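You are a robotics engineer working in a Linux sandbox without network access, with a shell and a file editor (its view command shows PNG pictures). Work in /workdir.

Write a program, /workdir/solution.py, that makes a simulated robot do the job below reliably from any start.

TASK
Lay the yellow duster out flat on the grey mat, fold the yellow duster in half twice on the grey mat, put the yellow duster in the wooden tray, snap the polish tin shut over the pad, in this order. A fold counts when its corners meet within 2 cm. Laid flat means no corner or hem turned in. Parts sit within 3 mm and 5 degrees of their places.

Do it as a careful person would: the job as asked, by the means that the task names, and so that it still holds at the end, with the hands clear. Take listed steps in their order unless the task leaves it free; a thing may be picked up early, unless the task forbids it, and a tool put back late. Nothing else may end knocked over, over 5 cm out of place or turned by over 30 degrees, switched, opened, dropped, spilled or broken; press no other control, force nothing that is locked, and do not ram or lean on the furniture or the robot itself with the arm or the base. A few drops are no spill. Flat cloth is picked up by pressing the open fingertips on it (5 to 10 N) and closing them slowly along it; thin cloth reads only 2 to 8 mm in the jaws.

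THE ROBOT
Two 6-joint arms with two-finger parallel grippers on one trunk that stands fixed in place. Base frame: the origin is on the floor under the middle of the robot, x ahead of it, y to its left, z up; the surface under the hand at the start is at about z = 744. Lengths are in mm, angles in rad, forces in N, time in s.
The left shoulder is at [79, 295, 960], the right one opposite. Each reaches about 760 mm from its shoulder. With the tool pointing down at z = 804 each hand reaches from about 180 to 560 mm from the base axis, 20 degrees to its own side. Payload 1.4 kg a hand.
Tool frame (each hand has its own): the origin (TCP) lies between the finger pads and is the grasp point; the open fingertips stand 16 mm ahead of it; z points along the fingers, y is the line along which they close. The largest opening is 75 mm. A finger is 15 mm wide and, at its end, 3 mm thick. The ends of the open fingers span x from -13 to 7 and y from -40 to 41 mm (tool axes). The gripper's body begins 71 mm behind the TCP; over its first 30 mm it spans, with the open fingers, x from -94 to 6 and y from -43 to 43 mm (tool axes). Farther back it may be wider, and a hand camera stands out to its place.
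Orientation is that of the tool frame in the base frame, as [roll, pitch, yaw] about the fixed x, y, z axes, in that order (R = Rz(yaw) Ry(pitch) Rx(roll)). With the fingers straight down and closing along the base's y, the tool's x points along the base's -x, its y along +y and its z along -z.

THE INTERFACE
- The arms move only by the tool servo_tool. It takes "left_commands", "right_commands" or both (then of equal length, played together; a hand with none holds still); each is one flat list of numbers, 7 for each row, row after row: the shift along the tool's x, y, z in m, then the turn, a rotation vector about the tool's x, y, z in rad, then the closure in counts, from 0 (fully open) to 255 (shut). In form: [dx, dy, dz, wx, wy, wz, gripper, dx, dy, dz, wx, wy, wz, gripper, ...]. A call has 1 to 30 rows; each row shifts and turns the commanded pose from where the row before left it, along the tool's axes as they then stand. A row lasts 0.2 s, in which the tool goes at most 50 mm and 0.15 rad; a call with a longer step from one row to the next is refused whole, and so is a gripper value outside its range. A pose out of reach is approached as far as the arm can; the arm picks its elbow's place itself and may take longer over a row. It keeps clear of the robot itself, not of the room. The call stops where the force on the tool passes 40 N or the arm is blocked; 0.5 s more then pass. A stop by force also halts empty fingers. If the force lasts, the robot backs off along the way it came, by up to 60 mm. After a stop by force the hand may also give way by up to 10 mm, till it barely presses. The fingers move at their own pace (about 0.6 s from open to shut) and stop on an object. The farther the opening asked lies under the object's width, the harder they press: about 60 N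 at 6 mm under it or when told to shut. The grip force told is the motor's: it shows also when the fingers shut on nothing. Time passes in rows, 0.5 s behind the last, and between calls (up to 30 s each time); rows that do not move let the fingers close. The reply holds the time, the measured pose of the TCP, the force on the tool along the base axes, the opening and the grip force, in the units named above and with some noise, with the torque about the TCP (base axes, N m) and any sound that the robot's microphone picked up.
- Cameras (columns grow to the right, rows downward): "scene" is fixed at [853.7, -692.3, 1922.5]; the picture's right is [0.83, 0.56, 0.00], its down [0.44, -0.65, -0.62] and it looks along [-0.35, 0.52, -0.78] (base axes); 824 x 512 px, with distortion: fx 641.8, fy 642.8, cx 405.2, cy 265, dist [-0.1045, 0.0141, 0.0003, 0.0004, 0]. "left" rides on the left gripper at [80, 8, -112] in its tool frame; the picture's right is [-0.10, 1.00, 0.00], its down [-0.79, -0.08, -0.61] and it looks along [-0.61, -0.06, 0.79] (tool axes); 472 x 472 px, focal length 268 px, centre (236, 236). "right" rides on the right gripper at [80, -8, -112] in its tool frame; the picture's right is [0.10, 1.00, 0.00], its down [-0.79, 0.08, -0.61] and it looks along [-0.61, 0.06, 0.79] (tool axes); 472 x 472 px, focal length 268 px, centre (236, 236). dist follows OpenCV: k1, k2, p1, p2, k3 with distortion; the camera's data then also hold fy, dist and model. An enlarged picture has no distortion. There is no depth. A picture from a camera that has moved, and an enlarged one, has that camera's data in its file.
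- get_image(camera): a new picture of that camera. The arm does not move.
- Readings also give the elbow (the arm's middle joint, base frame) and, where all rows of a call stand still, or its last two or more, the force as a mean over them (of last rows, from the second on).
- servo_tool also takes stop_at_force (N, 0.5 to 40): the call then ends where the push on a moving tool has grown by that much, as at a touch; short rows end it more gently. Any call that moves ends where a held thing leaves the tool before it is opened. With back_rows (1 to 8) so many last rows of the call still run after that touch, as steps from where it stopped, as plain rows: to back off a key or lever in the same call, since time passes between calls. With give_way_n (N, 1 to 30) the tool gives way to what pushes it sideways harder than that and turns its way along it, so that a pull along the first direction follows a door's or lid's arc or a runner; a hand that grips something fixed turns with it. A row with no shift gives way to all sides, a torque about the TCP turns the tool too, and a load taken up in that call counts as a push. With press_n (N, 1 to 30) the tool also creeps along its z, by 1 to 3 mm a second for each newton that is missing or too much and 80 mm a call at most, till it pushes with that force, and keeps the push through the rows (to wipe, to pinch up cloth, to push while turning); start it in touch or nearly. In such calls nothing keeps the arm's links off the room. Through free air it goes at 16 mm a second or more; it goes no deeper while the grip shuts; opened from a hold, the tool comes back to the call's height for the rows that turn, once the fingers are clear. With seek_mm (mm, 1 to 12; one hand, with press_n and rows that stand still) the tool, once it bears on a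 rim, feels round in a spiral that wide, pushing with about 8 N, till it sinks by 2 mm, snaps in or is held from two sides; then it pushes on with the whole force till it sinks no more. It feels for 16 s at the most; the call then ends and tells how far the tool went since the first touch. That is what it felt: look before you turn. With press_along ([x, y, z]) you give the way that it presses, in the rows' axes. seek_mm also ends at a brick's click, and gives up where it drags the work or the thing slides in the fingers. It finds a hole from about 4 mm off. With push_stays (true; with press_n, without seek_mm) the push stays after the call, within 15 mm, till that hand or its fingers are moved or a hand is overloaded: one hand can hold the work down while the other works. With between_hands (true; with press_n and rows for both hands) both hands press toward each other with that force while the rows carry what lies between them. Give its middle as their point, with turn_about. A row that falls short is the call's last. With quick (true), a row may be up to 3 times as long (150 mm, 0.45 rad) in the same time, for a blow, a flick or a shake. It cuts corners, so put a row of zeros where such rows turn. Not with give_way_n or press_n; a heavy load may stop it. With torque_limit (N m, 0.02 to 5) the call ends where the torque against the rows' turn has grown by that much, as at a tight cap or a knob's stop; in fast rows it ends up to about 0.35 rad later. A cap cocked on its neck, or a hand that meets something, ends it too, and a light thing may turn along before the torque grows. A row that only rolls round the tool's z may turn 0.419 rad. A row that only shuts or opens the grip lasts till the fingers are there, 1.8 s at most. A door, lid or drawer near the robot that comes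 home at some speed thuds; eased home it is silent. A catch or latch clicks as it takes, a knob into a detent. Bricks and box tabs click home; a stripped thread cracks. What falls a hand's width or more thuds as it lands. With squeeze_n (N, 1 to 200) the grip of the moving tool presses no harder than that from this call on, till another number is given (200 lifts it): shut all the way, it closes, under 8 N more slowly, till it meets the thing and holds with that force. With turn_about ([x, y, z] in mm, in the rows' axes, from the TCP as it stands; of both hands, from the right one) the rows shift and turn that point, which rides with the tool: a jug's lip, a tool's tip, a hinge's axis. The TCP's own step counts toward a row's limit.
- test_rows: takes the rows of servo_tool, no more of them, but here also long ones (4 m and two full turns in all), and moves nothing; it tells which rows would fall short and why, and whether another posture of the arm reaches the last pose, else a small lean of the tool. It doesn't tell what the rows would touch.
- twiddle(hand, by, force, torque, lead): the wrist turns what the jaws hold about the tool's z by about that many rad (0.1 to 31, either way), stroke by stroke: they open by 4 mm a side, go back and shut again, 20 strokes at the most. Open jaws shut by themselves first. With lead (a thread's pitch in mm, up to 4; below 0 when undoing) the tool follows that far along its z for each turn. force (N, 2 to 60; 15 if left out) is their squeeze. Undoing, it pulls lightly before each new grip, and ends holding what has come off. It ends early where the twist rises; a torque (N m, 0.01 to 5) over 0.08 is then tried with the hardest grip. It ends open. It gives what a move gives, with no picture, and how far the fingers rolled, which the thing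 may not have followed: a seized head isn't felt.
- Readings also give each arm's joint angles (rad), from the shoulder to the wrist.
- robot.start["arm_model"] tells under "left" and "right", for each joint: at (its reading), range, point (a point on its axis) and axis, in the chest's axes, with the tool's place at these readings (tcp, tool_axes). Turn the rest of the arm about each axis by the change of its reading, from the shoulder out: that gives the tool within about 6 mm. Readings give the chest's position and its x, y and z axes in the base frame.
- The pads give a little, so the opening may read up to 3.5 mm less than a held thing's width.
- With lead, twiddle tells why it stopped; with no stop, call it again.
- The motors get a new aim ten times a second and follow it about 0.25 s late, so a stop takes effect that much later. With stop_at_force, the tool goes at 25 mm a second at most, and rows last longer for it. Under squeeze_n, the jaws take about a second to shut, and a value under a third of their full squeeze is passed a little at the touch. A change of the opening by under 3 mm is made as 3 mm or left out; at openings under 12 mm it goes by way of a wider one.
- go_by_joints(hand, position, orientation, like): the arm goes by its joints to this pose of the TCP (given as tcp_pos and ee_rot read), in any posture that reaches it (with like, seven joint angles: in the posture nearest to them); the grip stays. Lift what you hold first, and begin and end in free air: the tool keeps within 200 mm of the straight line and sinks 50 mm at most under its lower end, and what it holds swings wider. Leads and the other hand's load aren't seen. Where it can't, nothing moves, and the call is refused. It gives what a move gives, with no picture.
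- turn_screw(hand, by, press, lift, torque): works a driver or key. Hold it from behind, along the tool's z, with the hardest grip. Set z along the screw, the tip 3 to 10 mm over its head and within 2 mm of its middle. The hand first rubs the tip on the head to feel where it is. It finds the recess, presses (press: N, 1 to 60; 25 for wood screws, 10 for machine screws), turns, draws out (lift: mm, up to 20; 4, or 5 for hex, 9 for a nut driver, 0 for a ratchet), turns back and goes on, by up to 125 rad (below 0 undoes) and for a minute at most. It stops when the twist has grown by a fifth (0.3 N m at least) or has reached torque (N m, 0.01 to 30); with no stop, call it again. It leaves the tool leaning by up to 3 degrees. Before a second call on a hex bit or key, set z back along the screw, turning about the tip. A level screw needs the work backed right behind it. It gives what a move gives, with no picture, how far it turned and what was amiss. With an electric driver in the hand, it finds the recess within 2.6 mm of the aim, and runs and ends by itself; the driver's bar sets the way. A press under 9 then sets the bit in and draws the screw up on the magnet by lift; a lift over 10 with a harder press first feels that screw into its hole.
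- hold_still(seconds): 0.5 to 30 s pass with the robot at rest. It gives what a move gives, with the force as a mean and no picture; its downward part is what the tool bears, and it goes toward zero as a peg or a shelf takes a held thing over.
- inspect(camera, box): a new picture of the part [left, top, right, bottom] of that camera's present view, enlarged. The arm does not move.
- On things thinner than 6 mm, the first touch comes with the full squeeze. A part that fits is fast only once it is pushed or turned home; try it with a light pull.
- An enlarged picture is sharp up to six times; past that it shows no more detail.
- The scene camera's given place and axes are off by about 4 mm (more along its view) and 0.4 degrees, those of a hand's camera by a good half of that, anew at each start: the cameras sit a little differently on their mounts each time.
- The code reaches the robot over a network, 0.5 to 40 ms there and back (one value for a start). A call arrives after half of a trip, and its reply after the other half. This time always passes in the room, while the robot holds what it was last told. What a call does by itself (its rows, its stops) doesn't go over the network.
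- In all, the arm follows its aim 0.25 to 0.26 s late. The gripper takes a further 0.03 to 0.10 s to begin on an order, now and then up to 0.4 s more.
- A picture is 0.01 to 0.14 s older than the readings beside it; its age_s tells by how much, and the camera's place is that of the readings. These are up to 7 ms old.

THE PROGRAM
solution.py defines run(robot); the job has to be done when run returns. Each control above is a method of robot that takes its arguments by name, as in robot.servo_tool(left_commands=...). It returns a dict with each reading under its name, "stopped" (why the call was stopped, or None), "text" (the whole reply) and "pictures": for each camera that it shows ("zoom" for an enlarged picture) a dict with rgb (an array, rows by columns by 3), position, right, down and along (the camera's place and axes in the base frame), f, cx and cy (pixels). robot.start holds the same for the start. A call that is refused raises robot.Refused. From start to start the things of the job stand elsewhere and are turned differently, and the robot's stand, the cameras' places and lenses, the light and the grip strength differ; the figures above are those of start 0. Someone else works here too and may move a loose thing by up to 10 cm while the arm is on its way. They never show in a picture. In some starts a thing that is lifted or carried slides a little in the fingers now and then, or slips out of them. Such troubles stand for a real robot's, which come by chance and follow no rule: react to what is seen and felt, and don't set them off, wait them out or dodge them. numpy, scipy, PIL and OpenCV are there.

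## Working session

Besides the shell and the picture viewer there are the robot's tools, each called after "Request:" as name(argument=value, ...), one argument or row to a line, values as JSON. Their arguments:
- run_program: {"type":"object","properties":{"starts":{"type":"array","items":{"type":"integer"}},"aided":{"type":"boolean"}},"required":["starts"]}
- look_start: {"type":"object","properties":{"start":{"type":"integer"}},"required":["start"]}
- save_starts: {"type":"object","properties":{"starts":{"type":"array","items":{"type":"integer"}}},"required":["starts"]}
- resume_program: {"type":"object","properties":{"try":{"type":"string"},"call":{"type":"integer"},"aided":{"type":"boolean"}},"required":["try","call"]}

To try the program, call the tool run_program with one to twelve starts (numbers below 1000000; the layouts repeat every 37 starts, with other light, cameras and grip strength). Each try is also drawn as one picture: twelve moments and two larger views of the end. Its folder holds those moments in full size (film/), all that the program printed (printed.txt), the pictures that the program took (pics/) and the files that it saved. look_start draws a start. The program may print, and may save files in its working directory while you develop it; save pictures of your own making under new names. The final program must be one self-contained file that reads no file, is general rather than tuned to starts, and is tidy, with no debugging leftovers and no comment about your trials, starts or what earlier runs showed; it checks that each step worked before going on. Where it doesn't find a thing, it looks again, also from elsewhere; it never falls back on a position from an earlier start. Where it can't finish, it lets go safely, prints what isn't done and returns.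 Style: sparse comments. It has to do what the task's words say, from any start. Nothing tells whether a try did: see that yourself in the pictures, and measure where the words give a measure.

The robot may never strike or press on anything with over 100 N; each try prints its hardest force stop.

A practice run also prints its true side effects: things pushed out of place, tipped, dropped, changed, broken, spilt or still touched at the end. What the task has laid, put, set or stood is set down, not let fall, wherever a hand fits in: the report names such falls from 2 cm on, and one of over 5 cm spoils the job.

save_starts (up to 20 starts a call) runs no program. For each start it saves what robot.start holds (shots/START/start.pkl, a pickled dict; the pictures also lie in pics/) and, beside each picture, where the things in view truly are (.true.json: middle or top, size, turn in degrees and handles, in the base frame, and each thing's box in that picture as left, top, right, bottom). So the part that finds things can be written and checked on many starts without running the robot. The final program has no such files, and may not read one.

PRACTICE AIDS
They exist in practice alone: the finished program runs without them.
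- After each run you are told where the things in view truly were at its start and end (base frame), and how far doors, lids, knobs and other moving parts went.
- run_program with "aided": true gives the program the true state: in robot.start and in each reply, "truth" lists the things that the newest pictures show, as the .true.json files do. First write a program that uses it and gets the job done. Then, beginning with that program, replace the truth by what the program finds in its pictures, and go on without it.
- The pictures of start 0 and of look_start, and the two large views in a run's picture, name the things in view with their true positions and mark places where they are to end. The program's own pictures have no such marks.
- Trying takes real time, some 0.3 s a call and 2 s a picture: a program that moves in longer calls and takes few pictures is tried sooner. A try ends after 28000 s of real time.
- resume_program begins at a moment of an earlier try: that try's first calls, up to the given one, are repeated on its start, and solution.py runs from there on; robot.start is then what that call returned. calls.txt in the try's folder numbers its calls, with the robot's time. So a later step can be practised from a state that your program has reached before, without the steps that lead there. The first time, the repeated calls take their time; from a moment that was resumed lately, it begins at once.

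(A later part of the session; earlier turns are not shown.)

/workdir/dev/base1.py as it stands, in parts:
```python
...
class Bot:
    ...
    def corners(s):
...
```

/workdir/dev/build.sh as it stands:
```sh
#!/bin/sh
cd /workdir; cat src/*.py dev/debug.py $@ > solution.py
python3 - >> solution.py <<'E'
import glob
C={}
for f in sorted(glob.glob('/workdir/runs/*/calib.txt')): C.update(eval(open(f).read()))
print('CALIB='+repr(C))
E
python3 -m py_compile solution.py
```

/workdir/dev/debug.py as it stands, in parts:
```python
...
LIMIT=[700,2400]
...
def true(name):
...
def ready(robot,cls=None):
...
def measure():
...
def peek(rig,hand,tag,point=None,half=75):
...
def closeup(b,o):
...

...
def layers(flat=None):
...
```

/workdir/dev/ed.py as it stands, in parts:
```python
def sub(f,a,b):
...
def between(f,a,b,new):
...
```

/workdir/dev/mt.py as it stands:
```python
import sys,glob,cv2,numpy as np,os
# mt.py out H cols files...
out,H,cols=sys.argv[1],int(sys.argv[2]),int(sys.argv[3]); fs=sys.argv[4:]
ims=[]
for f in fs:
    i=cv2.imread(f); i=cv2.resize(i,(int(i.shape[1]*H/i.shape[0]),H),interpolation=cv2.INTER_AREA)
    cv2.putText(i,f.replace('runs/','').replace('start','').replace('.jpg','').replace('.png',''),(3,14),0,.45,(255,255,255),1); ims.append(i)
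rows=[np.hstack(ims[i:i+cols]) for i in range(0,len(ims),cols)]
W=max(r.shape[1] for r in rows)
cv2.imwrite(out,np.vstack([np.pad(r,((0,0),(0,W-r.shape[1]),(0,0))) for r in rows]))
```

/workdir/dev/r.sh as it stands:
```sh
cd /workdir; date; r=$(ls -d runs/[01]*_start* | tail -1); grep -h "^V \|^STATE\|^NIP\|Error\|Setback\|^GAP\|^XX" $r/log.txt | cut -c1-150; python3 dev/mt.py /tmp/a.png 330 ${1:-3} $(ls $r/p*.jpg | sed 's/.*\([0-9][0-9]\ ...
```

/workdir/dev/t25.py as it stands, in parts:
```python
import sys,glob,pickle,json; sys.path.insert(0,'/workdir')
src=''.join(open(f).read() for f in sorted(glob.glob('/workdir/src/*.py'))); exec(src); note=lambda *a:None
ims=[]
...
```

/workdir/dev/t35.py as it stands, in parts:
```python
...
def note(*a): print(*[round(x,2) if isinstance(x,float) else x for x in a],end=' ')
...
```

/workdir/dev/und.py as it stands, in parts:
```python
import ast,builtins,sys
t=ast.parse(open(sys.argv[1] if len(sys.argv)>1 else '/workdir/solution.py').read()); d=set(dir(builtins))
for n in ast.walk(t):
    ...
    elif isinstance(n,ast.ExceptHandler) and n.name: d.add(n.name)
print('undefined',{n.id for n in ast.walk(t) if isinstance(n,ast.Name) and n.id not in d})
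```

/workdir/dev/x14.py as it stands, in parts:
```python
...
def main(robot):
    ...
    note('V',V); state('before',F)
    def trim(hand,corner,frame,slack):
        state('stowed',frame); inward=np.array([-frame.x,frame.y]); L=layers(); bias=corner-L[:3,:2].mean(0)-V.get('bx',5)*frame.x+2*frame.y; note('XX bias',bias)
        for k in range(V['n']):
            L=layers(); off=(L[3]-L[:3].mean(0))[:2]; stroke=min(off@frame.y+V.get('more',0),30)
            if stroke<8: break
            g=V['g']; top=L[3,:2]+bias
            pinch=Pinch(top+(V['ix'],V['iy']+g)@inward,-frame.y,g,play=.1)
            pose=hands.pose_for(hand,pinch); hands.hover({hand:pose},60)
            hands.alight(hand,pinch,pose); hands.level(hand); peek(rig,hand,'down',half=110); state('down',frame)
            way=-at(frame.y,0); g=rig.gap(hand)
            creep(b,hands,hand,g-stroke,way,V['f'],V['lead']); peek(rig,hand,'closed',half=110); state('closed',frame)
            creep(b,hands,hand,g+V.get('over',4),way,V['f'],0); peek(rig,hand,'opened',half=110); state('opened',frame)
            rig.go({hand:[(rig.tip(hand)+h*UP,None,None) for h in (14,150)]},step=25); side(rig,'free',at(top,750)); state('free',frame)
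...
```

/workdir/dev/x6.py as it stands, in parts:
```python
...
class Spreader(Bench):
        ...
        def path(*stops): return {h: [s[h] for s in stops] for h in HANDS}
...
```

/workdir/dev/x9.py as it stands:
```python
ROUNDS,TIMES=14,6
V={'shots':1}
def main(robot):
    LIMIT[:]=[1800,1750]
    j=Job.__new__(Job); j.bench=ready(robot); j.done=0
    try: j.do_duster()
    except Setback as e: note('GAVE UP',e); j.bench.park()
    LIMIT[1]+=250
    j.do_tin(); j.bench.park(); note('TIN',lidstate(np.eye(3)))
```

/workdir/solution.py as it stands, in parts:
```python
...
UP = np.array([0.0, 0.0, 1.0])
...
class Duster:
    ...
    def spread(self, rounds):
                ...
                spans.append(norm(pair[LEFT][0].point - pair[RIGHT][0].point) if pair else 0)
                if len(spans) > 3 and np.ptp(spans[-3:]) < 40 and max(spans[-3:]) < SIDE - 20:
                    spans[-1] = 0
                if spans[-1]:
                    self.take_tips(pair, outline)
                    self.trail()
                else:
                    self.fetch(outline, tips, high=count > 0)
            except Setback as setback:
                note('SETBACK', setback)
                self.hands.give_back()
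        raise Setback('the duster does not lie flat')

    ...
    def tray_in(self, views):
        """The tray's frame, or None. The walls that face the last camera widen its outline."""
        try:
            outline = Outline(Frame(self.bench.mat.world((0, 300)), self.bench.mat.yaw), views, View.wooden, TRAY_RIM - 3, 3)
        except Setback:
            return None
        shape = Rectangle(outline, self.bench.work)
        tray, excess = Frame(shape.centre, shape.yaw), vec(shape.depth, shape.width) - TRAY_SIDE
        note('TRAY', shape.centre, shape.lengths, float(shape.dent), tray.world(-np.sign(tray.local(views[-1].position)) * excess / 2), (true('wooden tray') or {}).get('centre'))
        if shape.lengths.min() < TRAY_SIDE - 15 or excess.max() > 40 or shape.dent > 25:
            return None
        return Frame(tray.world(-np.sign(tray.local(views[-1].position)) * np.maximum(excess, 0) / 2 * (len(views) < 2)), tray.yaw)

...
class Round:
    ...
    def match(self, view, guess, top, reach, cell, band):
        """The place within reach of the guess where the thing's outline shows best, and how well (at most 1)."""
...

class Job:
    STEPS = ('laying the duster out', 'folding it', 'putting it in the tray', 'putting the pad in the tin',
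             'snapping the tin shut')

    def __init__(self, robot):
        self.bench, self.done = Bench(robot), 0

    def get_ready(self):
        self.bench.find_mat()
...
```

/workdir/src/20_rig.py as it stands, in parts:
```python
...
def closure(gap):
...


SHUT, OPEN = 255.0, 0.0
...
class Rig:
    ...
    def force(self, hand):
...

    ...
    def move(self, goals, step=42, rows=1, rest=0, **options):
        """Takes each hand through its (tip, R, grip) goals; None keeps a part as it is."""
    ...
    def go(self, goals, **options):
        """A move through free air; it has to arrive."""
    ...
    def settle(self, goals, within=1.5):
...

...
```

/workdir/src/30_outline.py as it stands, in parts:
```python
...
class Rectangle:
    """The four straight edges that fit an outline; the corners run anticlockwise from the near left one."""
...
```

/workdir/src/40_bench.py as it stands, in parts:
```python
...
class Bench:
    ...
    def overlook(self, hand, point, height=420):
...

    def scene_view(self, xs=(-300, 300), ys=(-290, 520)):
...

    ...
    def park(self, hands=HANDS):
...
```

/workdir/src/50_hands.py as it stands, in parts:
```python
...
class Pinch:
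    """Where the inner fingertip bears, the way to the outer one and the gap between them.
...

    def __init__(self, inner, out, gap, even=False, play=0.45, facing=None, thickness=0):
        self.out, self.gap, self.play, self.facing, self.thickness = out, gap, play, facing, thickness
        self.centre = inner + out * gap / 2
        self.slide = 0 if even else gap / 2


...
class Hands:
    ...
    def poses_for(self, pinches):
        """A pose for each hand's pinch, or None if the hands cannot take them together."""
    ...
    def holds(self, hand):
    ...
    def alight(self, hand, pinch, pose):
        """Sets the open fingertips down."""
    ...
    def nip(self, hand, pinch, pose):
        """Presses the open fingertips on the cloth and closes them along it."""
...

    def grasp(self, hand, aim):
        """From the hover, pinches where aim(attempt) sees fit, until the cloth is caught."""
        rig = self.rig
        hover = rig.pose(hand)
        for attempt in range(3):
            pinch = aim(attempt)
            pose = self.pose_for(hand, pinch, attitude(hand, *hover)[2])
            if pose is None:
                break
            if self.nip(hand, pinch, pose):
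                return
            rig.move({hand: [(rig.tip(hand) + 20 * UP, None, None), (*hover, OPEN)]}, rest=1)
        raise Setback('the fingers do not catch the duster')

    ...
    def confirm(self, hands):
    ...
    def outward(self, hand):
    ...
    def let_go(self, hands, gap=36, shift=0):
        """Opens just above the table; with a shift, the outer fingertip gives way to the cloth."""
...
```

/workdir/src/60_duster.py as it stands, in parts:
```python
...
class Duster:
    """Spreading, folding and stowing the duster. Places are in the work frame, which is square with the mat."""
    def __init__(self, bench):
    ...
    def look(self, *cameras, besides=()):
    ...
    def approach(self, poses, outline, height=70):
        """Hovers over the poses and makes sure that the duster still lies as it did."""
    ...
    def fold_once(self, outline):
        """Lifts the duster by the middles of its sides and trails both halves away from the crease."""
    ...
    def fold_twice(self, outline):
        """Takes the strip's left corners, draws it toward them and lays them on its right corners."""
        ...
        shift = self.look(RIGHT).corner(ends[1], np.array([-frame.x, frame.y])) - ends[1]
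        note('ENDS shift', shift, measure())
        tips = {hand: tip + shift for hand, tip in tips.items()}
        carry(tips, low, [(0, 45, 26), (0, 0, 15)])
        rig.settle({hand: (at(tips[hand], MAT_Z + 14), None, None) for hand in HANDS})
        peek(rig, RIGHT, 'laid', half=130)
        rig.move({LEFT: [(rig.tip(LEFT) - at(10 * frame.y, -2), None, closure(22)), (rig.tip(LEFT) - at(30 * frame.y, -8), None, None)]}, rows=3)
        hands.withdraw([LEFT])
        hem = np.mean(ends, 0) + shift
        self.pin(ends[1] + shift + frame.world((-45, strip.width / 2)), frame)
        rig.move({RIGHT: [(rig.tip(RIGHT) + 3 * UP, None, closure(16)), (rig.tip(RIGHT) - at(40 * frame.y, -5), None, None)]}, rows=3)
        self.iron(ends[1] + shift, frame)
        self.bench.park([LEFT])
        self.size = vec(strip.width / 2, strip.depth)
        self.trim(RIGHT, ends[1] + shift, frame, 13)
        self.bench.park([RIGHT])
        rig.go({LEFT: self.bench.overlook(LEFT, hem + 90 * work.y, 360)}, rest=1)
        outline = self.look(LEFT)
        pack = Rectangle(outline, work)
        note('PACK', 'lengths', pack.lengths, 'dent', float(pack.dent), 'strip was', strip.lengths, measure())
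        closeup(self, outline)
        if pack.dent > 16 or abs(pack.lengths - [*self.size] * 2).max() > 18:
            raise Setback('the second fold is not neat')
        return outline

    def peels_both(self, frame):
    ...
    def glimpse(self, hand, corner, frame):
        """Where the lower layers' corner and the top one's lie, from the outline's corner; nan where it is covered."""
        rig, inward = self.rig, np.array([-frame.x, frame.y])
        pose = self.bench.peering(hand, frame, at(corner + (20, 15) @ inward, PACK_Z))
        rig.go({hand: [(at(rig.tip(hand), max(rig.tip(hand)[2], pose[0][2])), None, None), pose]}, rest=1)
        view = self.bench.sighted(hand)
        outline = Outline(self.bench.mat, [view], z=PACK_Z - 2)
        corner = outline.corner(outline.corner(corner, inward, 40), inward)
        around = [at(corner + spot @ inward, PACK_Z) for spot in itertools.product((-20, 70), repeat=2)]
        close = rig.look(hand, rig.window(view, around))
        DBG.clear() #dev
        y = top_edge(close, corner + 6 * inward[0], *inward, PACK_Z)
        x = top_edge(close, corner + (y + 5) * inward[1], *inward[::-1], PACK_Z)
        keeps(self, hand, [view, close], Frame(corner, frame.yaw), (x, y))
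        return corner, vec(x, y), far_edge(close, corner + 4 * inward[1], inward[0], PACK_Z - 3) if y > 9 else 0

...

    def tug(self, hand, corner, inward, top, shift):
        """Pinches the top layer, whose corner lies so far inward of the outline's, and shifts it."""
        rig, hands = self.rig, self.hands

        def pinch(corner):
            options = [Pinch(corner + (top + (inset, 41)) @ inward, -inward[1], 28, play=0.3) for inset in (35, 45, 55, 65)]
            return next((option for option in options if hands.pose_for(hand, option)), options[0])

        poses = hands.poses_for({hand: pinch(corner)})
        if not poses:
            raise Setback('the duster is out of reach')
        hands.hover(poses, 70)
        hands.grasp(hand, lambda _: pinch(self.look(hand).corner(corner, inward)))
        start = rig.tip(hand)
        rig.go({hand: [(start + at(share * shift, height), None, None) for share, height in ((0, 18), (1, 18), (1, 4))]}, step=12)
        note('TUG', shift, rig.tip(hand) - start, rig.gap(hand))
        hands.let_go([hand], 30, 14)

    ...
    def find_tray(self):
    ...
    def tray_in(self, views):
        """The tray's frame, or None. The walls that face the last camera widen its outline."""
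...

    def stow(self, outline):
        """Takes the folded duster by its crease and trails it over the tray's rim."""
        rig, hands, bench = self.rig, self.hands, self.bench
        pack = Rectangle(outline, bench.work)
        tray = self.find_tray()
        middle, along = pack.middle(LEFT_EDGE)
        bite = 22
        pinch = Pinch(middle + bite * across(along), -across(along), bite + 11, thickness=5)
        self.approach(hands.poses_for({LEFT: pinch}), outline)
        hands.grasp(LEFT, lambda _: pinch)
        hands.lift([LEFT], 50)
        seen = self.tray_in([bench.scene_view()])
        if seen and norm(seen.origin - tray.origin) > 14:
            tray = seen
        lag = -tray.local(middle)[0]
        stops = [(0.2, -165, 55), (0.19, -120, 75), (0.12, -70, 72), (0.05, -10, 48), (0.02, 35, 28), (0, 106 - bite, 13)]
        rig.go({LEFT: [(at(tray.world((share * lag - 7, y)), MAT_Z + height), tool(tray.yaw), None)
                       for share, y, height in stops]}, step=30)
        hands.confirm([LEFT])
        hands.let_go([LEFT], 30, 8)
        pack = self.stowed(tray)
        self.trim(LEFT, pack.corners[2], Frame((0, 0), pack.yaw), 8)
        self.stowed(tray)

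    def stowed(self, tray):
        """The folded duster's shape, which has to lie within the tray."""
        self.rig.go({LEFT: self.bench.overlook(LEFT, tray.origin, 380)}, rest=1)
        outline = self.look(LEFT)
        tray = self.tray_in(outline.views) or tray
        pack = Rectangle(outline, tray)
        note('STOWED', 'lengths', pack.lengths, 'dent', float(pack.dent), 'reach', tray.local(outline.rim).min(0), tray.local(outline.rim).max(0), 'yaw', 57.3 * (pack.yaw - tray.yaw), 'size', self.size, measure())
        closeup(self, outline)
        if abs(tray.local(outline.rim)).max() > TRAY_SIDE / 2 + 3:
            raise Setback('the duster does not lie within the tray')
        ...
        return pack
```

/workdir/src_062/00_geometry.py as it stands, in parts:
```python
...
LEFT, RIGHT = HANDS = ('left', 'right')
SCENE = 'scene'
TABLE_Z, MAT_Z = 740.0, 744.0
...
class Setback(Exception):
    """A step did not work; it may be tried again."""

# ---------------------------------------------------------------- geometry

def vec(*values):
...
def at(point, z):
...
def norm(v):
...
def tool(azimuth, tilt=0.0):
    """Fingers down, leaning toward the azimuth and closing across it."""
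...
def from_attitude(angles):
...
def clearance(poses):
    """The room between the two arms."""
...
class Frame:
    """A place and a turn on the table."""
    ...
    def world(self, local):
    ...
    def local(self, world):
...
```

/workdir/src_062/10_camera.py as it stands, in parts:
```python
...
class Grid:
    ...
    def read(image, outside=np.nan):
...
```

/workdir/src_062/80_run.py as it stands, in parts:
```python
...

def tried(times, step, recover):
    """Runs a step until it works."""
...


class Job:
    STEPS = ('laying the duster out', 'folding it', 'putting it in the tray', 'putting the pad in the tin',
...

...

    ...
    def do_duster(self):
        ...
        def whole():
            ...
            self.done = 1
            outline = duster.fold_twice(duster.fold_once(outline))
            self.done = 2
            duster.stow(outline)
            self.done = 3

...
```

```bash
sh /workdir/dev/r.sh
```

```text
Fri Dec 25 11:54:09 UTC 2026
V {'xr': -58, 'xl': 8, 'to': (22, 48), 'y': 42, 'g': 56}
STATE before [1, 0, 2] [-3, 0, 3] [0, 6, 6] [ 504. -137.  745.]  [2. 4. 7. 2.] all 9 top 760.0
XX touch [-0.6  0.2  1.2] 0.88 [0.2 0.6 8.6]
STATE gap 18.3 lag 3.5 d [ 1. -3.  2.] F [0. 0. 4.] True [1, 0, 2] [-4, 1, 4] [-1, 7, 7] [ 504. -137.  745.]  [2. 5. 8. 2.] all 10 top 758.0
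STATE gap 8.7 lag -2.0 d [  3. -13.   2.] F [1. 2. 3.] False [2, 0, 2] [-3, 0, 4] [-1, 7, 7] [ 504. -137.  745.]  [3. 5. 8. 3.] all 10 top 761.0
STATE gap 1.9 lag -9.5 d [  5. -24.   2.] F [0. 2. 3.] False [2, 0, 2] [-3, 0, 4] [-1, 7, 7] [ 504. -137.  745.]  [3. 5. 8. 3.] all 10 top 770.0
STATE nipped 1.9 [2, 0, 2] [-3, 0, 4] [-1, 7, 7] [ 504. -137.  745.]  [3. 5. 8. 3.] all 10 top 770.0
STATE back [2, 0, 2] [-3, 0, 3] [-1, 7, 7] [ 504. -137.  745.]  [3. 4. 8. 3.] all 10 top 801.0
XX clear 23.69 [-0.2  0.7 -0.4] [-0.7  1.7  0.6]
STATE down [1, 0, 2] [-4, 1, 4] [-2, 7, 7] [ 505. -135.  745.]  [2. 5. 8. 2.] all 10 top 801.0
GAP 4.7
STATE shut [1, 0, 2] [-4, 0, 4] [-2, 6, 7] [ 505. -130.  745.]  [2. 5. 8. 2.] all 10 top 800.0
STATE held [1, 0, 2] [-4, 0, 4] [-2, 7, 7] [ 505. -130.  745.]  [2. 5. 9. 2.] all 10 top 788.0
XX start [ -97.1 -283.8]
STATE -100 47 4.7 [2, -1, 2] [-4, 0, 4] [0, 5, 6] [591.  47. 745.]  [3. 6. 7. 3.] all 8 top 825.0
STATE 15 24 4.7 [3, 1, 5] [-2, 0, 14] [-2, 3, 15] [583. 158. 747.]  [6. 3. 3. 6.] all 15 top 804.0
STATE free [2, 1, 1] [-3, -2, 5] [-2, 2, 7] [584. 200. 747.]  [2. 5. 5. 2.] all 8 top 765.0
```

View /tmp/a.png

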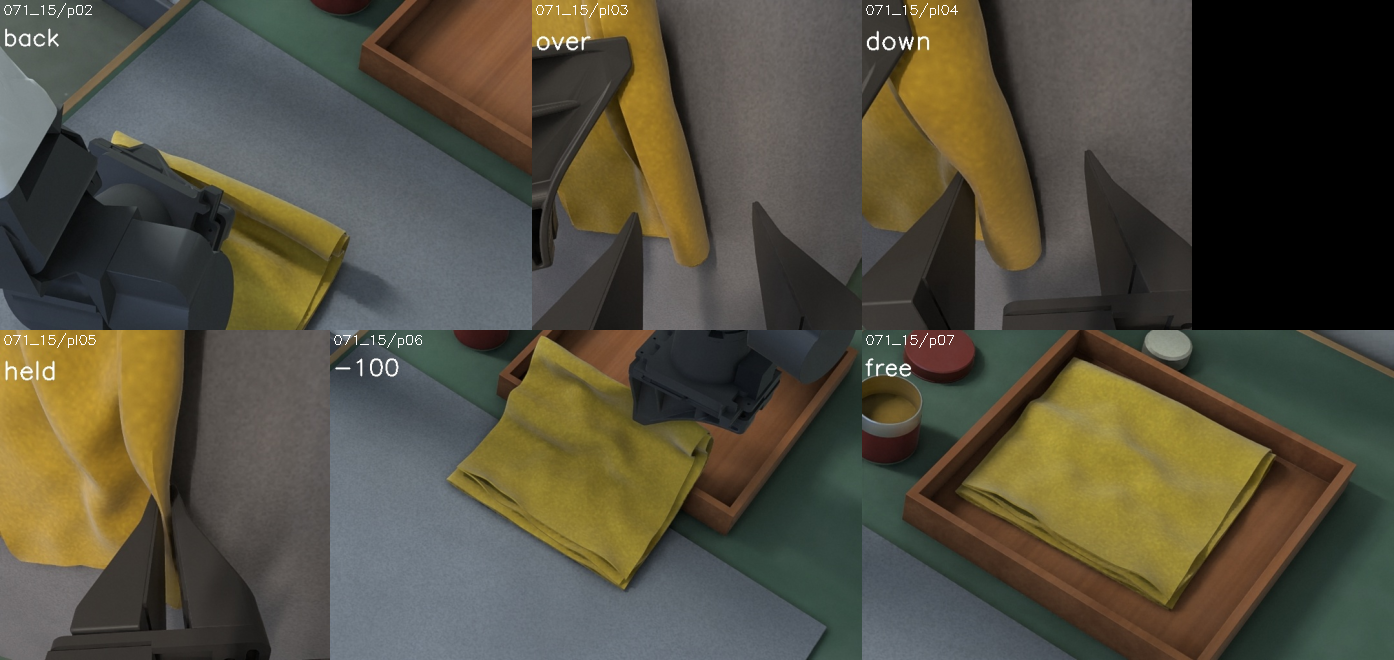

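```bash
cd /workdir; cp -r src src_071; cat dev/ed.py; python3 - <<'E'
import sys; sys.path.insert(0,'dev')
from ed import *
sub(H,"""    def __init__(self, inner, out, gap, even=False, play=0.45, facing=None, thickness=0):
        self.out, self.gap, self.play, self.facing, self.thickness = out, gap, play, facing, thickness
""","""    def __init__(self, inner, out, gap, even=False, play=0.45, facing=None, thickness=0, gentle=False):
        self.out, self.gap, self.play, self.facing = out, gap, play, facing
        self.thickness, self.gentle = thickness, gentle
""")
sub(H,"""    def grasp(self, hand, aim):""","""    def peck(self, hand, pinch, pose):
        \"\"\"Takes a bulging crease without dragging the top layer toward it.\"\"\"
        self.alight(hand, pinch, pose)
        start, out = self.rig.tip(hand), self.outward(hand)
        for gap in (pinch.gap, 20, 10, 0):
            self.rig.move({hand: (start - ((pinch.gap - gap) / 2 + 4) * out, None, closure(gap))}, rows=3)
            note('   peck', self.rig.gap(hand), float((pinch.gap - self.rig.gap(hand)) / 2 + (self.rig.tip(hand) - start) @ out), self.rig.force(hand))
        self.rig.move({hand: (None, None, SHUT)})
        note('NIP', hand, 'peck =>', self.rig.gap(hand), measure())
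        return self.holds(hand)

    def grasp(self, hand, aim):""")
sub(H,"if self.nip(hand, pinch, pose):","if (self.peck if pinch.gentle else self.nip)(hand, pinch, pose):")
s=open(D).read()
a=s.index("    def stow(self, outline):"); b=s.index("    def stowed(self, tray):")
s=s[:a]+'''    def take_pack(self):
        """The right hand stands the crease up and the left one takes all layers by their faces; tells where."""
        rig, hands = self.rig, self.hands
        outline = self.seen_folded()
        pack = Rectangle(outline, self.bench.work)
        crease = Frame(pack.corners[0], pack.yaw)

        def pose(x, y, height, lean):
            return at(crease.world((x, y)), MAT_Z + height), from_attitude(at(lean * crease.x, crease.yaw))

        def pinch(attempt):
            return Pinch(crease.world((29, -22 - 3 * attempt)), crease.y, 31 + 3 * attempt, play=0.1, gentle=True)

        rig.go({LEFT: (*pose(95, 150, 190, -0.3), closure(68))})
        close = self.approach(hands.poses_for({RIGHT: pinch(0)}), outline)
        crease = Frame(close.corner(crease.origin, pack.inward(0)), pack.yaw)
        hands.grasp(RIGHT, pinch)
        rise = [(*pose(29, y, height, lean), None) for y, height, lean in ((-28, 24, 0.3), (-38, 43, 0.7), (-49, 50, 1.05))]
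        rig.go({RIGHT: rise}, step=15, rest=1)
        tip, R = pose(95, -46, 12, -0.25)
        if hands.holds(RIGHT):
            rig.go({LEFT: [(tip - back * R[:, 2], R, None) for back in (110, 70)]})
            rig.go({LEFT: (tip, R, None)}, step=25)
            rig.settle({LEFT: (tip, R, None)})
            peek(rig, LEFT, 'down', half=150)
            rig.move({LEFT: (None, None, SHUT)}, rows=6)
        note('CLAMP', rig.gap(LEFT), rig.gap(RIGHT), clearance({hand: rig.pose(hand) for hand in HANDS}), measure())
        held = hands.holds(LEFT) and rig.gap(LEFT) > 2.4
        if not held:
            hands.let_go([LEFT], 60)
            rig.go({RIGHT: rise[1::-1]}, step=15)
        hands.let_go([RIGHT], 16)
        self.bench.park([RIGHT])
        if not held:
            raise Setback('the fingers do not catch all layers')
        return vec(95 - pack.depth / 2, pack.width / 2 - 46)

    def stow(self):
        """Trails the folded duster over the tray's rim."""
        rig, hands = self.rig, self.hands
        tray = self.find_tray()
        x, end = tried(3, self.take_pack, hands.give_back)
        seen = self.tray_in([self.bench.scene_view()])
        if seen and norm(seen.origin - tray.origin) > 14:
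            tray = seen
        lag, start = tray.local(rig.tip(LEFT)) - (x, 0)
        stops = [(0.8, start + 25, 22), (0.35, -185, 38), (-0.15, -150, 46), (-0.1, -100, 50), (-0.05, -60, 45), (0, -20, 32),
                 (0, 15, 24), (0, end + 9, 14)]
        rig.go({LEFT: [(at(tray.world((x + share * lag, max(y, start))), MAT_Z + height), tool(tray.yaw), None)
                       for share, y, height in stops]}, step=24)
        hands.confirm([LEFT])
        hands.let_go([LEFT], 56, 20)
        pack = self.stowed(tray)
        self.trim(LEFT, pack.corners[2], Frame((0, 0), pack.yaw), 0, 19)

'''+s[b:]
s=s.replace('''        rig.go({LEFT: self.bench.overlook(LEFT, hem + 90 * work.y, 360)}, rest=1)
        outline = self.look(LEFT)
        pack = Rectangle(outline, work)
        note('PACK', 'lengths', pack.lengths, 'dent', float(pack.dent), 'strip was', strip.lengths, measure())
        closeup(self, outline)
        if pack.dent > 16 or abs(pack.lengths - [*self.size] * 2).max() > 18:
            raise Setback('the second fold is not neat')
        return outline
''','''        self.seen_folded()

    def seen_folded(self):
        """The outline of the duster, which has to lie twice folded on the mat."""
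        self.rig.go({LEFT: self.bench.overlook(LEFT, self.look(SCENE).centre, 360)}, rest=1)
        outline = self.look(LEFT)
        pack = Rectangle(outline, self.bench.work)
        note('PACK', 'lengths', pack.lengths, 'dent', float(pack.dent), 'size', self.size, measure())
        if pack.dent > 16 or abs(pack.lengths - [*self.size] * 2).max() > 18:
            raise Setback('the second fold is not neat')
        return outline
''')
s=s.replace("        hem = np.mean(ends, 0) + shift\n","")
s=s.replace("self.trim(RIGHT, ends[1] + shift, frame, 13)","self.trim(RIGHT, ends[1] + shift, frame, 3, 14)")
a=s.index("    def trim("); b=s.index("    def tug(")
s=s[:a]+'''    def trim(self, hand, corner, frame, tugs, slack):
        """Makes sure that the top layer's corner lies on the others, with so many tugs at the most."""
        inward = np.array([-frame.x, frame.y])
        for left in reversed(range(tugs + 1)):
            corner, top, bared = self.glimpse(hand, corner, frame)
            offset = top - (bared, min(top[1], 4))
            L = layers() #dev
            note('TRIM', hand, left, *([] if L is None else (L[1:] - L[0]).round().astype(int).tolist()), 'top', top, 'bared', float(bared), 'corner', corner, measure())
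            if norm(offset) < slack:
                return
            if left:
                self.tug(hand, corner, inward, top, -offset @ inward)
        raise Setback('the corners do not meet')

'''+s[b:]
s=s.replace('"""Where the lower layers\' corner and the top one\'s lie, from the outline\'s corner; nan where it is covered."""','"""The outline\'s corner, how far inward of it the top layer\'s lies, and how far the lower layers\' far edge."""')
open(D,'w').write(s)
s=open(J).read()
a=s.index("def tried("); b=s.index("class Job")
t=s[a:b]; s=s[:a]+s[b:]
s=s.replace("""            outline = duster.fold_twice(duster.fold_once(outline))
            self.done = 2
            duster.stow(outline)""","""            duster.fold_twice(duster.fold_once(outline))
            self.done = 2
            duster.stow()""")
open(J,'w').write(s)
sub(G,"# ---------------------------------------------------------------- geometry",t+"# ---------------------------------------------------------------- geometry")
E
cat > dev/x19.py <<'E'
def main(robot):
    LIMIT[:]=[300,600]
    b=ready(robot); d=Duster(b); o=d.look(LEFT); p=Rectangle(o,b.work); d.size=vec(p.width,p.depth)
    C=np.array(true('yellow duster')['own_corners']); i=int(C[:,2].argmin()); w=1 if C[(i+1)%4,2]<C[(i-1)%4,2] else -1
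    _S['order']=[(i+w*k)%4 for k in range(4)]
    d.stow()
E
sh dev/build.sh dev/x19.py; sed -i 's/\^GAP/^GAP\\|^CLAMP\\|^PACK\\|^STOWED\\|^TRIM\\|peck\\|^SETB/' dev/r.sh; sed -i 's/cut -c1-150/cut -c1-230/' dev/r.sh
```

```text
def sub(f,a,b):
    s=open(f).read(); assert s.count(a)==1,(f,a,s.count(a)); open(f,'w').write(s.replace(a,b))
def between(f,a,b,new):
    s=open(f).read(); i=s.index(a); j=s.index(b,i+len(a)); open(f,'w').write(s[:i]+new+s[j:])
G,C,R,O,B,H,D,T,J=['/workdir/src/'+n+'.py' for n in '00_geometry 10_camera 20_rig 30_outline 40_bench 50_hands 60_duster 70_tin 80_run'.split()]
```

Request:
resume_program(
  try="052_start15",
  call=319,
  aided=true,
)

```text
start 15: the program ran to its end; ended at 446 s after 25 calls; force stops 0; side effects: wax cloth is still touched; picture: runs/072_start15/film.png
truly, at the start (base frame, mm): yellow duster middle [360.0, 55.0, 767.0], its own corners [[322.0, 95.0, 747.0], [271.0, 5.0, 756.0], [354.0, 44.0, 780.0], [456.0, 149.0, 754.0]], 23% lying open; grey mat top [495.0, -125.0, 744.0], turned -90.0 degrees; wooden tray top [510.0, 270.0, 746.0], turned -90.0 degrees; polish tin middle [332.0, 205.0, 763.0], turned 170.0 degrees; round pad middle [455.0, 428.0, 748.0], turned -88.0 degrees; polish tin lid middle [314.0, 307.0, 746.0], turned 12.0 degrees; wooden tray middle [510.0, 270.0, 755.0], turned -90.0 degrees
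truly, at the end (base frame, mm): yellow duster middle [404.0, -73.0, 753.0], its own corners [[510.0, -125.0, 747.0], [503.0, -126.0, 749.0], [502.0, -118.0, 752.0], [509.0, -125.0, 745.0]], 21% lying open; grey mat top [495.0, -125.0, 744.0], turned -90.0 degrees; wooden tray top [510.0, 270.0, 746.0], turned -90.0 degrees; polish tin middle [332.0, 205.0, 763.0], turned 170.0 degrees; round pad middle [455.0, 428.0, 748.0], turned -88.0 degrees; polish tin lid middle [314.0, 307.0, 746.0], turned 12.0 degrees; wooden tray middle [510.0, 270.0, 755.0], turned -90.0 degrees
KeyError: 'left'
```

```bash
sh /workdir/dev/r.sh; cd /workdir; r=$(ls -d runs/[01]*_start* | tail -1); python3 dev/mt.py /tmp/a.png 300 4 $r/p*.jpg $r/g*.jpg $(ls $r/v*.jpg | tail -1)
```

```text
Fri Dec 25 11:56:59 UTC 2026
PACK lengths [179.  180.7 179.9 181. ] dent 5.69 size [179.3 180.8] TRUE [[505, -137, 747], [501, -137, 748], [503, -131, 751], [504, -137, 745]] pairs [2. 4. 7. 2.] all 9 top 760.0
   peck 31.0 -1.71 [ 1.5  1.8 11.3]
   peck 20.1 -1.43 [ 0.5  1.3 11.8]
   peck 9.6 3.55 [ 1.1  1.9 10.9]
   peck 4.3 -0.01 [0.4 5.5 7.6]
NIP right peck => 4.3 TRUE [[506, -135, 747], [499, -135, 749], [499, -126, 752], [505, -135, 745]] pairs [2. 7. 9. 2.] all 13 top 765.0
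CLAMP 1.6 1.9 24.15 TRUE [[510, -125, 747], [503, -126, 749], [502, -118, 752], [509, -125, 745]] pairs [2. 7. 9. 2.] all 12 top 797.0
KeyError: 'left'[ WARN:0@0.011] global loadsave.cpp:275 findDecoder imread_('runs/072_start15/g*.jpg'): can't open/read file: check file path/integrity
Traceback (most recent call last):
  File "/workdir/dev/mt.py", line 6, in <module>
    i=cv2.imread(f); i=cv2.resize(i,(int(i.shape[1]*H/i.shape[0]),H),interpolation=cv2.INTER_AREA)
                                         ^^^^^^^
AttributeError: 'NoneType' object has no attribute 'shape'
```

```bash
cd /workdir; python3 - <<'E'
import sys; sys.path.insert(0,'dev')
from ed import *
sub(H,"""    def grasp(self, hand, aim):""","""    def clamp(self, hand, tip, R, out):
        \"\"\"Comes down over a standing edge and shuts on its faces; tells how thick it is.\"\"\"
        rig = self.rig
        self.outer[hand] = np.sign(R[:2, 1] @ out)
        rig.go({hand: [(tip - back * R[:, 2], R, None) for back in (110, 70)]})
        rig.go({hand: (tip, R, None)}, step=25)
        rig.settle({hand: (tip, R, None)})
        peek(rig, hand, 'down', half=150)
        rig.move({hand: (None, None, SHUT)}, rows=6, squeeze_n=15)
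        thickness = rig.gap(hand)
        rig.move({hand: (None, None, SHUT)}, squeeze_n=200)
        return thickness

    def grasp(self, hand, aim):""")
between(D,"        tip, R = pose(95, -46, 12, -0.25)","        hands.let_go([RIGHT], 16)","""        hands.confirm([RIGHT])
        thickness = hands.clamp(LEFT, *pose(95, -48, 12, -0.25), crease.y)
        note('CLAMP', thickness, rig.gap(LEFT), rig.gap(RIGHT), clearance({hand: rig.pose(hand) for hand in HANDS}), measure())
        held = thickness > 3.4
        if not held:
            hands.let_go([LEFT], 60)
            rig.go({RIGHT: rise[1::-1]}, step=15)
""")
sub(D,"pack.width / 2 - 46","pack.width / 2 - 48")
E
sh dev/build.sh dev/x19.py
```

```text
(no output)
```

Request:
resume_program(
  try="052_start15",
  call=319,
  aided=true,
)

```text
start 15: the program ran to its end; ended at 471 s after 42 calls; force stops 0; side effects: none; picture: runs/073_start15/film.png
truly, at the start (base frame, mm): yellow duster middle [360.0, 55.0, 767.0], its own corners [[322.0, 95.0, 747.0], [271.0, 5.0, 756.0], [354.0, 44.0, 780.0], [456.0, 149.0, 754.0]], 23% lying open; grey mat top [495.0, -125.0, 744.0], turned -90.0 degrees; wooden tray top [510.0, 270.0, 746.0], turned -90.0 degrees; polish tin middle [332.0, 205.0, 763.0], turned 170.0 degrees; round pad middle [455.0, 428.0, 748.0], turned -88.0 degrees; polish tin lid middle [314.0, 307.0, 746.0], turned 12.0 degrees; wooden tray middle [510.0, 270.0, 755.0], turned -90.0 degrees
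truly, at the end (base frame, mm): yellow duster middle [502.0, 284.0, 751.0], its own corners [[591.0, 200.0, 749.0], [581.0, 196.0, 754.0], [582.0, 206.0, 756.0], [590.0, 200.0, 747.0]], 25% lying open; grey mat top [495.0, -125.0, 744.0], turned -90.0 degrees; wooden tray top [510.0, 270.0, 746.0], turned -90.0 degrees; polish tin middle [332.0, 205.0, 763.0], turned 170.0 degrees; polish tin lid middle [314.0, 307.0, 746.0], turned 12.0 degrees; wooden tray middle [510.0, 270.0, 755.0], turned -90.0 degrees; left chest side middle [495.0, -505.0, 813.0], turned -90.0 degrees; chest cover board middle [345.0, -565.0, 757.0], turned -90.0 degrees; chest partition middle [495.0, -565.0, 796.0], turned -90.0 degrees; right chest side middle [495.0, -625.0, 813.0], turned -90.0 degrees; board holder middle [520.0, -565.0, 751.0], turned -90.0 degrees; chest backboard middle [576.0, -565.0, 789.0], turned -90.0 degrees
```

```bash
sh /workdir/dev/r.sh; cd /workdir; r=$(ls -d runs/[01]*_start* | tail -1); python3 dev/mt.py /tmp/a.png 300 4 $r/p*.jpg $r/g*.jpg $(ls $r/v*.jpg | tail -1)
```

```text
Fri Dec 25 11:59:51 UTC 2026
PACK lengths [179.4 180.4 180.  181.2] dent 5.26 size [179.4 180.8] TRUE [[505, -137, 747], [501, -137, 748], [503, -131, 751], [504, -137, 745]] pairs [2. 4. 7. 2.] all 9 top 760.0
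   peck 31.0 -1.58 [ 1.6  1.9 11. ]
   peck 20.1 -1.46 [ 0.5  1.5 11. ]
   peck 9.3 6.23 [ 0.4 -1.3  3.1]
   peck 1.9 1.14 [0.7 3.6 3.4]
NIP right peck => 1.9 TRUE [[506, -135, 746], [497, -135, 750], [497, -125, 753], [505, -135, 745]] pairs [ 1.  9. 10.  1.] all 15 top 765.0
CLAMP 5.6 4.7 1.9 17.45 TRUE [[505, -117, 746], [496, -119, 750], [494, -108, 753], [504, -118, 745]] pairs [ 2.  9. 12.  2.] all 16 top 800.0
STOWED lengths [183.2 183.7 171.7 182.1] dent 9.29 reach [-104.  -79.] [ 90.9 104.5] yaw 0.49 size [179.4 180.8] TRUE [[591, 200, 749], [581, 196, 754], [582, 206, 756], [590, 200, 747]] pairs [ 2. 10. 10.  2.] all 13 top 773.0
TRIM left 0 [1, 0, 2] [-9, -4, 7] [-8, 6, 9] top [ 6.5 11. ] bared -2.0 corner [601.1 192. ] TRUE [[591, 200, 749], [581, 196, 754], [582, 206, 756], [590, 200, 747]] pairs [ 2. 10. 10.  2.] all 13 top 773.0
```

View /tmp/a.png

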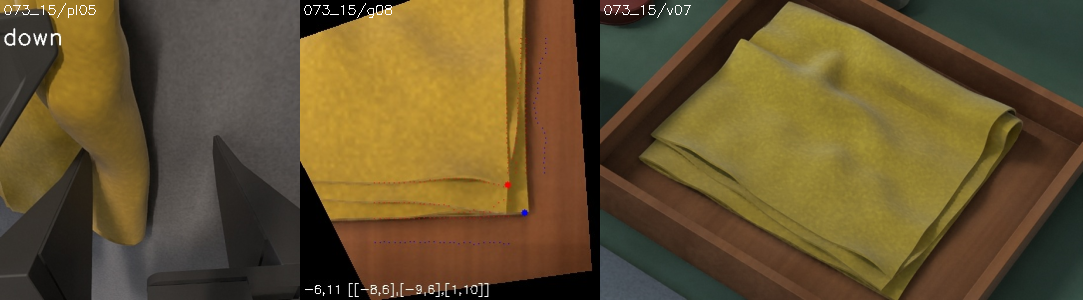

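```bash
cd /workdir; python3 - <<'E'
import sys; sys.path.insert(0,'dev')
from ed import *
sub(H,"start, out = self.rig.tip(hand), self.outward(hand)\n        for gap","start, out = self.rig.tip(hand) + 1.8 * UP, self.outward(hand)\n        for gap")
sub(D,"(-38, 43, 0.7), (-49, 50, 1.05)","(-42, 41, 0.7), (-55, 48, 1.05)")
sub(D,"pose(95, -48, 12, -0.25)","pose(95, -56, 12, -0.25)")
sub(D,"pack.width / 2 - 48","pack.width / 2 - 56")
sub(D,"(0, end + 9, 14)","(0, end + 10, 14)")
sub(J,"class Job:","ROUNDS, TIMES = 16, 7\n\n\nclass Job:")
E
cat > dev/final.py <<'E'
import glob,re,ast,sys
src=''.join(open(f).read() for f in sorted(glob.glob('/workdir/src/*.py')))
hooks='note|show|snap|keep|keeps|layers|peek|closeup|marked|corner_shots|released|zoomed|fault'
out=[l for l in src.split('\n') if not l.rstrip().endswith('#dev') and not re.match(r'\s*(%s)\('%hooks,l)]
s='\n'.join(out).replace('except Setback as setback:','except Setback:').rstrip()+'\n'
tree=ast.parse(s)
import builtins
defined=set(dir(builtins))
for n in ast.walk(tree):
    if isinstance(n,(ast.FunctionDef,ast.ClassDef)): defined.add(n.name)
    elif isinstance(n,ast.Name) and isinstance(n.ctx,ast.Store): defined.add(n.id)
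    elif isinstance(n,ast.arg): defined.add(n.arg)
    elif isinstance(n,ast.alias): defined.add((n.asname or n.name).split('.')[0])
    elif isinstance(n,ast.ExceptHandler) and n.name: defined.add(n.name)
loads={n.id for n in ast.walk(tree) if isinstance(n,ast.Name) and isinstance(n.ctx,ast.Load)}
attrs={n.attr for n in ast.walk(tree) if isinstance(n,ast.Attribute) and isinstance(n.ctx,ast.Load)}
print('undefined',loads-defined)
print('unused',sorted(x for x in defined-set(dir(builtins))-loads-attrs if not x.startswith('_') and x!='run'))
print('unused attrs',{n.attr for n in ast.walk(tree) if isinstance(n,ast.Attribute) and isinstance(n.ctx,ast.Store)}-attrs)
for f in ast.walk(tree):
    if isinstance(f,ast.FunctionDef):
        st={n.id for n in ast.walk(f) if isinstance(n,ast.Name) and isinstance(n.ctx,ast.Store)}|{a.arg for a in f.args.args}
        ld={n.id for n in ast.walk(f) if isinstance(n,ast.Name) and isinstance(n.ctx,ast.Load)}
        if st-ld-{'_','self'}: print(' in',f.name,st-ld-{'_','self'})
print(len(s.split('\n')),'lines; long',[i+1 for i,l in enumerate(s.split('\n')) if len(l)>130])
open(sys.argv[1] if len(sys.argv)>1 else '/workdir/solution.py','w').write(s)
E
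python3 dev/final.py /tmp/final.py; sh dev/build.sh dev/x19.py
```

```text
undefined set()
unused ['LEFT_EDGE', 'NEAR_EDGE', 'RIGHT_EDGE', 'ground']
unused attrs set()
 in balls {'wrist'}
 in nip {'R', 'tip'}
 in fold_twice {'attempt'}
1985 lines; long [665, 996, 1132, 1492, 1493, 1499, 1527, 1530, 1581, 1651]
```

Request:
resume_program(
  try="052_start15",
  call=319,
  aided=true,
)

```text
start 15: the program ran to its end; ended at 469 s after 39 calls; force stops 0; side effects: none; picture: runs/074_start15/film.png
truly, at the start (base frame, mm): yellow duster middle [360.0, 55.0, 767.0], its own corners [[322.0, 95.0, 747.0], [271.0, 5.0, 756.0], [354.0, 44.0, 780.0], [456.0, 149.0, 754.0]], 23% lying open; grey mat top [495.0, -125.0, 744.0], turned -90.0 degrees; wooden tray top [510.0, 270.0, 746.0], turned -90.0 degrees; polish tin middle [332.0, 205.0, 763.0], turned 170.0 degrees; round pad middle [455.0, 428.0, 748.0], turned -88.0 degrees; polish tin lid middle [314.0, 307.0, 746.0], turned 12.0 degrees; wooden tray middle [510.0, 270.0, 755.0], turned -90.0 degrees
truly, at the end (base frame, mm): yellow duster middle [508.0, 282.0, 750.0], its own corners [[599.0, 201.0, 748.0], [590.0, 199.0, 753.0], [590.0, 203.0, 755.0], [597.0, 201.0, 747.0]], 26% lying open; grey mat top [495.0, -125.0, 744.0], turned -90.0 degrees; wooden tray top [510.0, 270.0, 746.0], turned -90.0 degrees; polish tin middle [332.0, 205.0, 763.0], turned 170.0 degrees; polish tin lid middle [314.0, 307.0, 746.0], turned 12.0 degrees; wooden tray middle [510.0, 270.0, 755.0], turned -90.0 degrees; left chest side middle [495.0, -505.0, 813.0], turned -90.0 degrees; chest cover board middle [345.0, -565.0, 757.0], turned -90.0 degrees; chest partition middle [495.0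, -565.0, 796.0], turned -90.0 degrees; right chest side middle [495.0, -625.0, 813.0], turned -90.0 degrees; board holder middle [520.0, -565.0, 751.0], turned -90.0 degrees; chest backboard middle [576.0, -565.0, 789.0], turned -90.0 degrees
```

```bash
sh /workdir/dev/r.sh; cd /workdir; r=$(ls -d runs/[01]*_start* | tail -1); python3 dev/mt.py /tmp/a.png 300 4 $r/p*.jpg $r/g*.jpg $(ls $r/v*.jpg | tail -1); cat dev/sm.py
```

```text
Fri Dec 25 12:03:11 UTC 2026
PACK lengths [179.1 180.4 180.1 181.4] dent 5.36 size [179.4 180.8] TRUE [[505, -137, 747], [501, -137, 748], [503, -131, 751], [504, -137, 745]] pairs [2. 4. 7. 2.] all 9 top 760.0
   peck 31.0 -1.78 [2.1 1.  8.2]
   peck 20.1 -1.56 [0.4 0.2 8.7]
   peck 9.3 5.27 [0.7 0.3 3.9]
   peck 1.9 -1.19 [-0.3  2.2  2.8]
NIP right peck => 1.9 TRUE [[506, -136, 746], [497, -136, 750], [498, -127, 752], [505, -136, 745]] pairs [1. 9. 9. 1.] all 13 top 766.0
CLAMP 4.3 3.4 1.9 16.37 TRUE [[507, -132, 747], [498, -132, 750], [498, -124, 752], [506, -132, 745]] pairs [2. 8. 8. 2.] all 13 top 800.0
STOWED lengths [180.4 183.1 182.2 185. ] dent 6.35 reach [-99.7 -83.2] [ 88.6 110.8] yaw 5.21 size [179.4 180.8] TRUE [[599, 201, 748], [590, 199, 753], [590, 203, 755], [597, 201, 747]] pairs [2. 4. 4. 2.] all 12 top 764.0
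TRIM left 0 [2, 0, 1] [-7, -2, 6] [-7, 2, 8] top [6.  5.5] bared 0.0 corner [611.3 195.7] TRUE [[599, 201, 748], [590, 199, 753], [590, 203, 755], [597, 201, 747]] pairs [2. 4. 4. 2.] all 12 top 764.0
import sys,re,glob,numpy as np
run=sys.argv[1]
for s in sys.argv[2:] or sorted((d.split('start')[1] for d in glob.glob(f'runs/{run}_start*')),key=int):
    o=[]
    for l in open(f'runs/{run}_start{s}/log.txt'):
        w=l.split()
        if not w: continue
        m=re.search(r'TRUE (\[\[.*?\]\]) pairs (\[.*?\]) all (\d+)',l)
        if w[0]=='VARIANT': o.append(w[1]+w[2])
        elif w[0]=='TRAILED': o.append('t%d'%float(w[1])+('>' if float(w[2])>0 else ''))
        elif w[0]=='LAY': o.append('OUT' if w[1]=='out' else 'p')
        elif w[0] in('UNFOLD','RETRIEVE','TIN'): o.append(w[0])
        elif 'Watchdog' in l and 'raise' not in l or 'Error' in l or 'Refused' in l: o.append('!!'+l.strip()[-70:])
        elif w[0]=='FETCH': o.append('F'+w[2][0])
        elif w[0]=='FLAT': o.append('FLAT'+(str((np.array(eval(m.group(1)))[:,2]-744).tolist()).replace(' ','') if m else ''))
        elif w[0]=='STRIP': o.append('strip'+(str(sorted(set(np.array(m.group(2)[1:-1].split(),float).astype(int).tolist()))) if m else '')+'/d%d'%float(re.search(r'dent (\S+)',l).group(1)))
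        elif w[0] in('PACK','STOWED'): o.append(w[0]+':'+(m.group(3) if m else '')+'/d%d'%float(re.search(r'dent (\S+)',l).group(1)))
        elif w[0]=='TRIM': o.append('\n     '+w[1][0]+w[2]+' '+re.sub(' +',' ',l[l.index('['):l.index('corner')].replace(', ',','))+(m.group(3) if m else ''))
        elif w[0]=='PEEK' and w[3]=='raised': o.append('peel'+w[5])
        elif w[0] in('SETBACK','FAULT','GAVE'): o.append('!'+' '.join(w[1:])[:38])
    print('==',s,' '.join(o))
```

View /tmp/a.png

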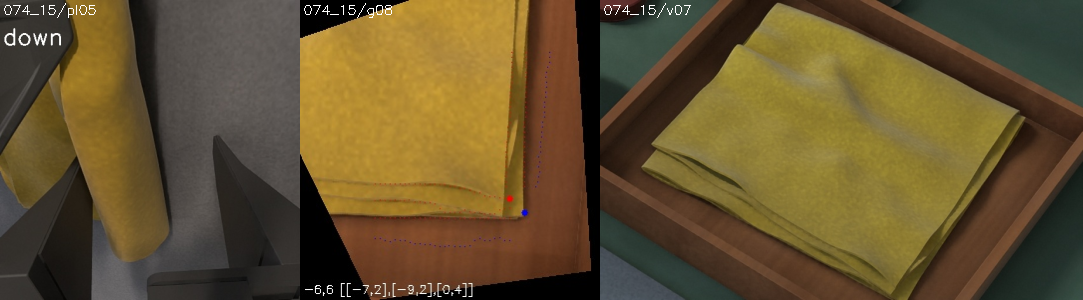

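```bash
cd /workdir; python3 - <<'E'
import sys; sys.path.insert(0,'dev')
from ed import *
between(H,"        start, out = self.rig.tip(hand) + 1.8","            note('   peck'","""        start, out = self.rig.tip(hand), self.outward(hand)
        for gap, relief in ((pinch.gap, 4), (20, 0), (10, 0), (0, 0)):
            goal = at(start - ((pinch.gap - gap) / 2 + 3) * out, self.rig.tip(hand)[2] + relief)
            self.rig.move({hand: (goal, None, closure(gap))}, rows=3)
""")
sub(D,"(0, end + 10, 14)","(0, end + 4, 14)")
s=open('dev/sm.py').read()
s=s.replace("        elif w[0]=='PEEK'","        elif w[0]=='CLAMP': o.append('clamp'+w[1]+':'+(m.group(3) if m else ''))\n        elif w[0]=='PEEK'")
open('dev/sm.py','w').write(s)
E
sh dev/build.sh dev/x9.py
```

```text
(no output)
```

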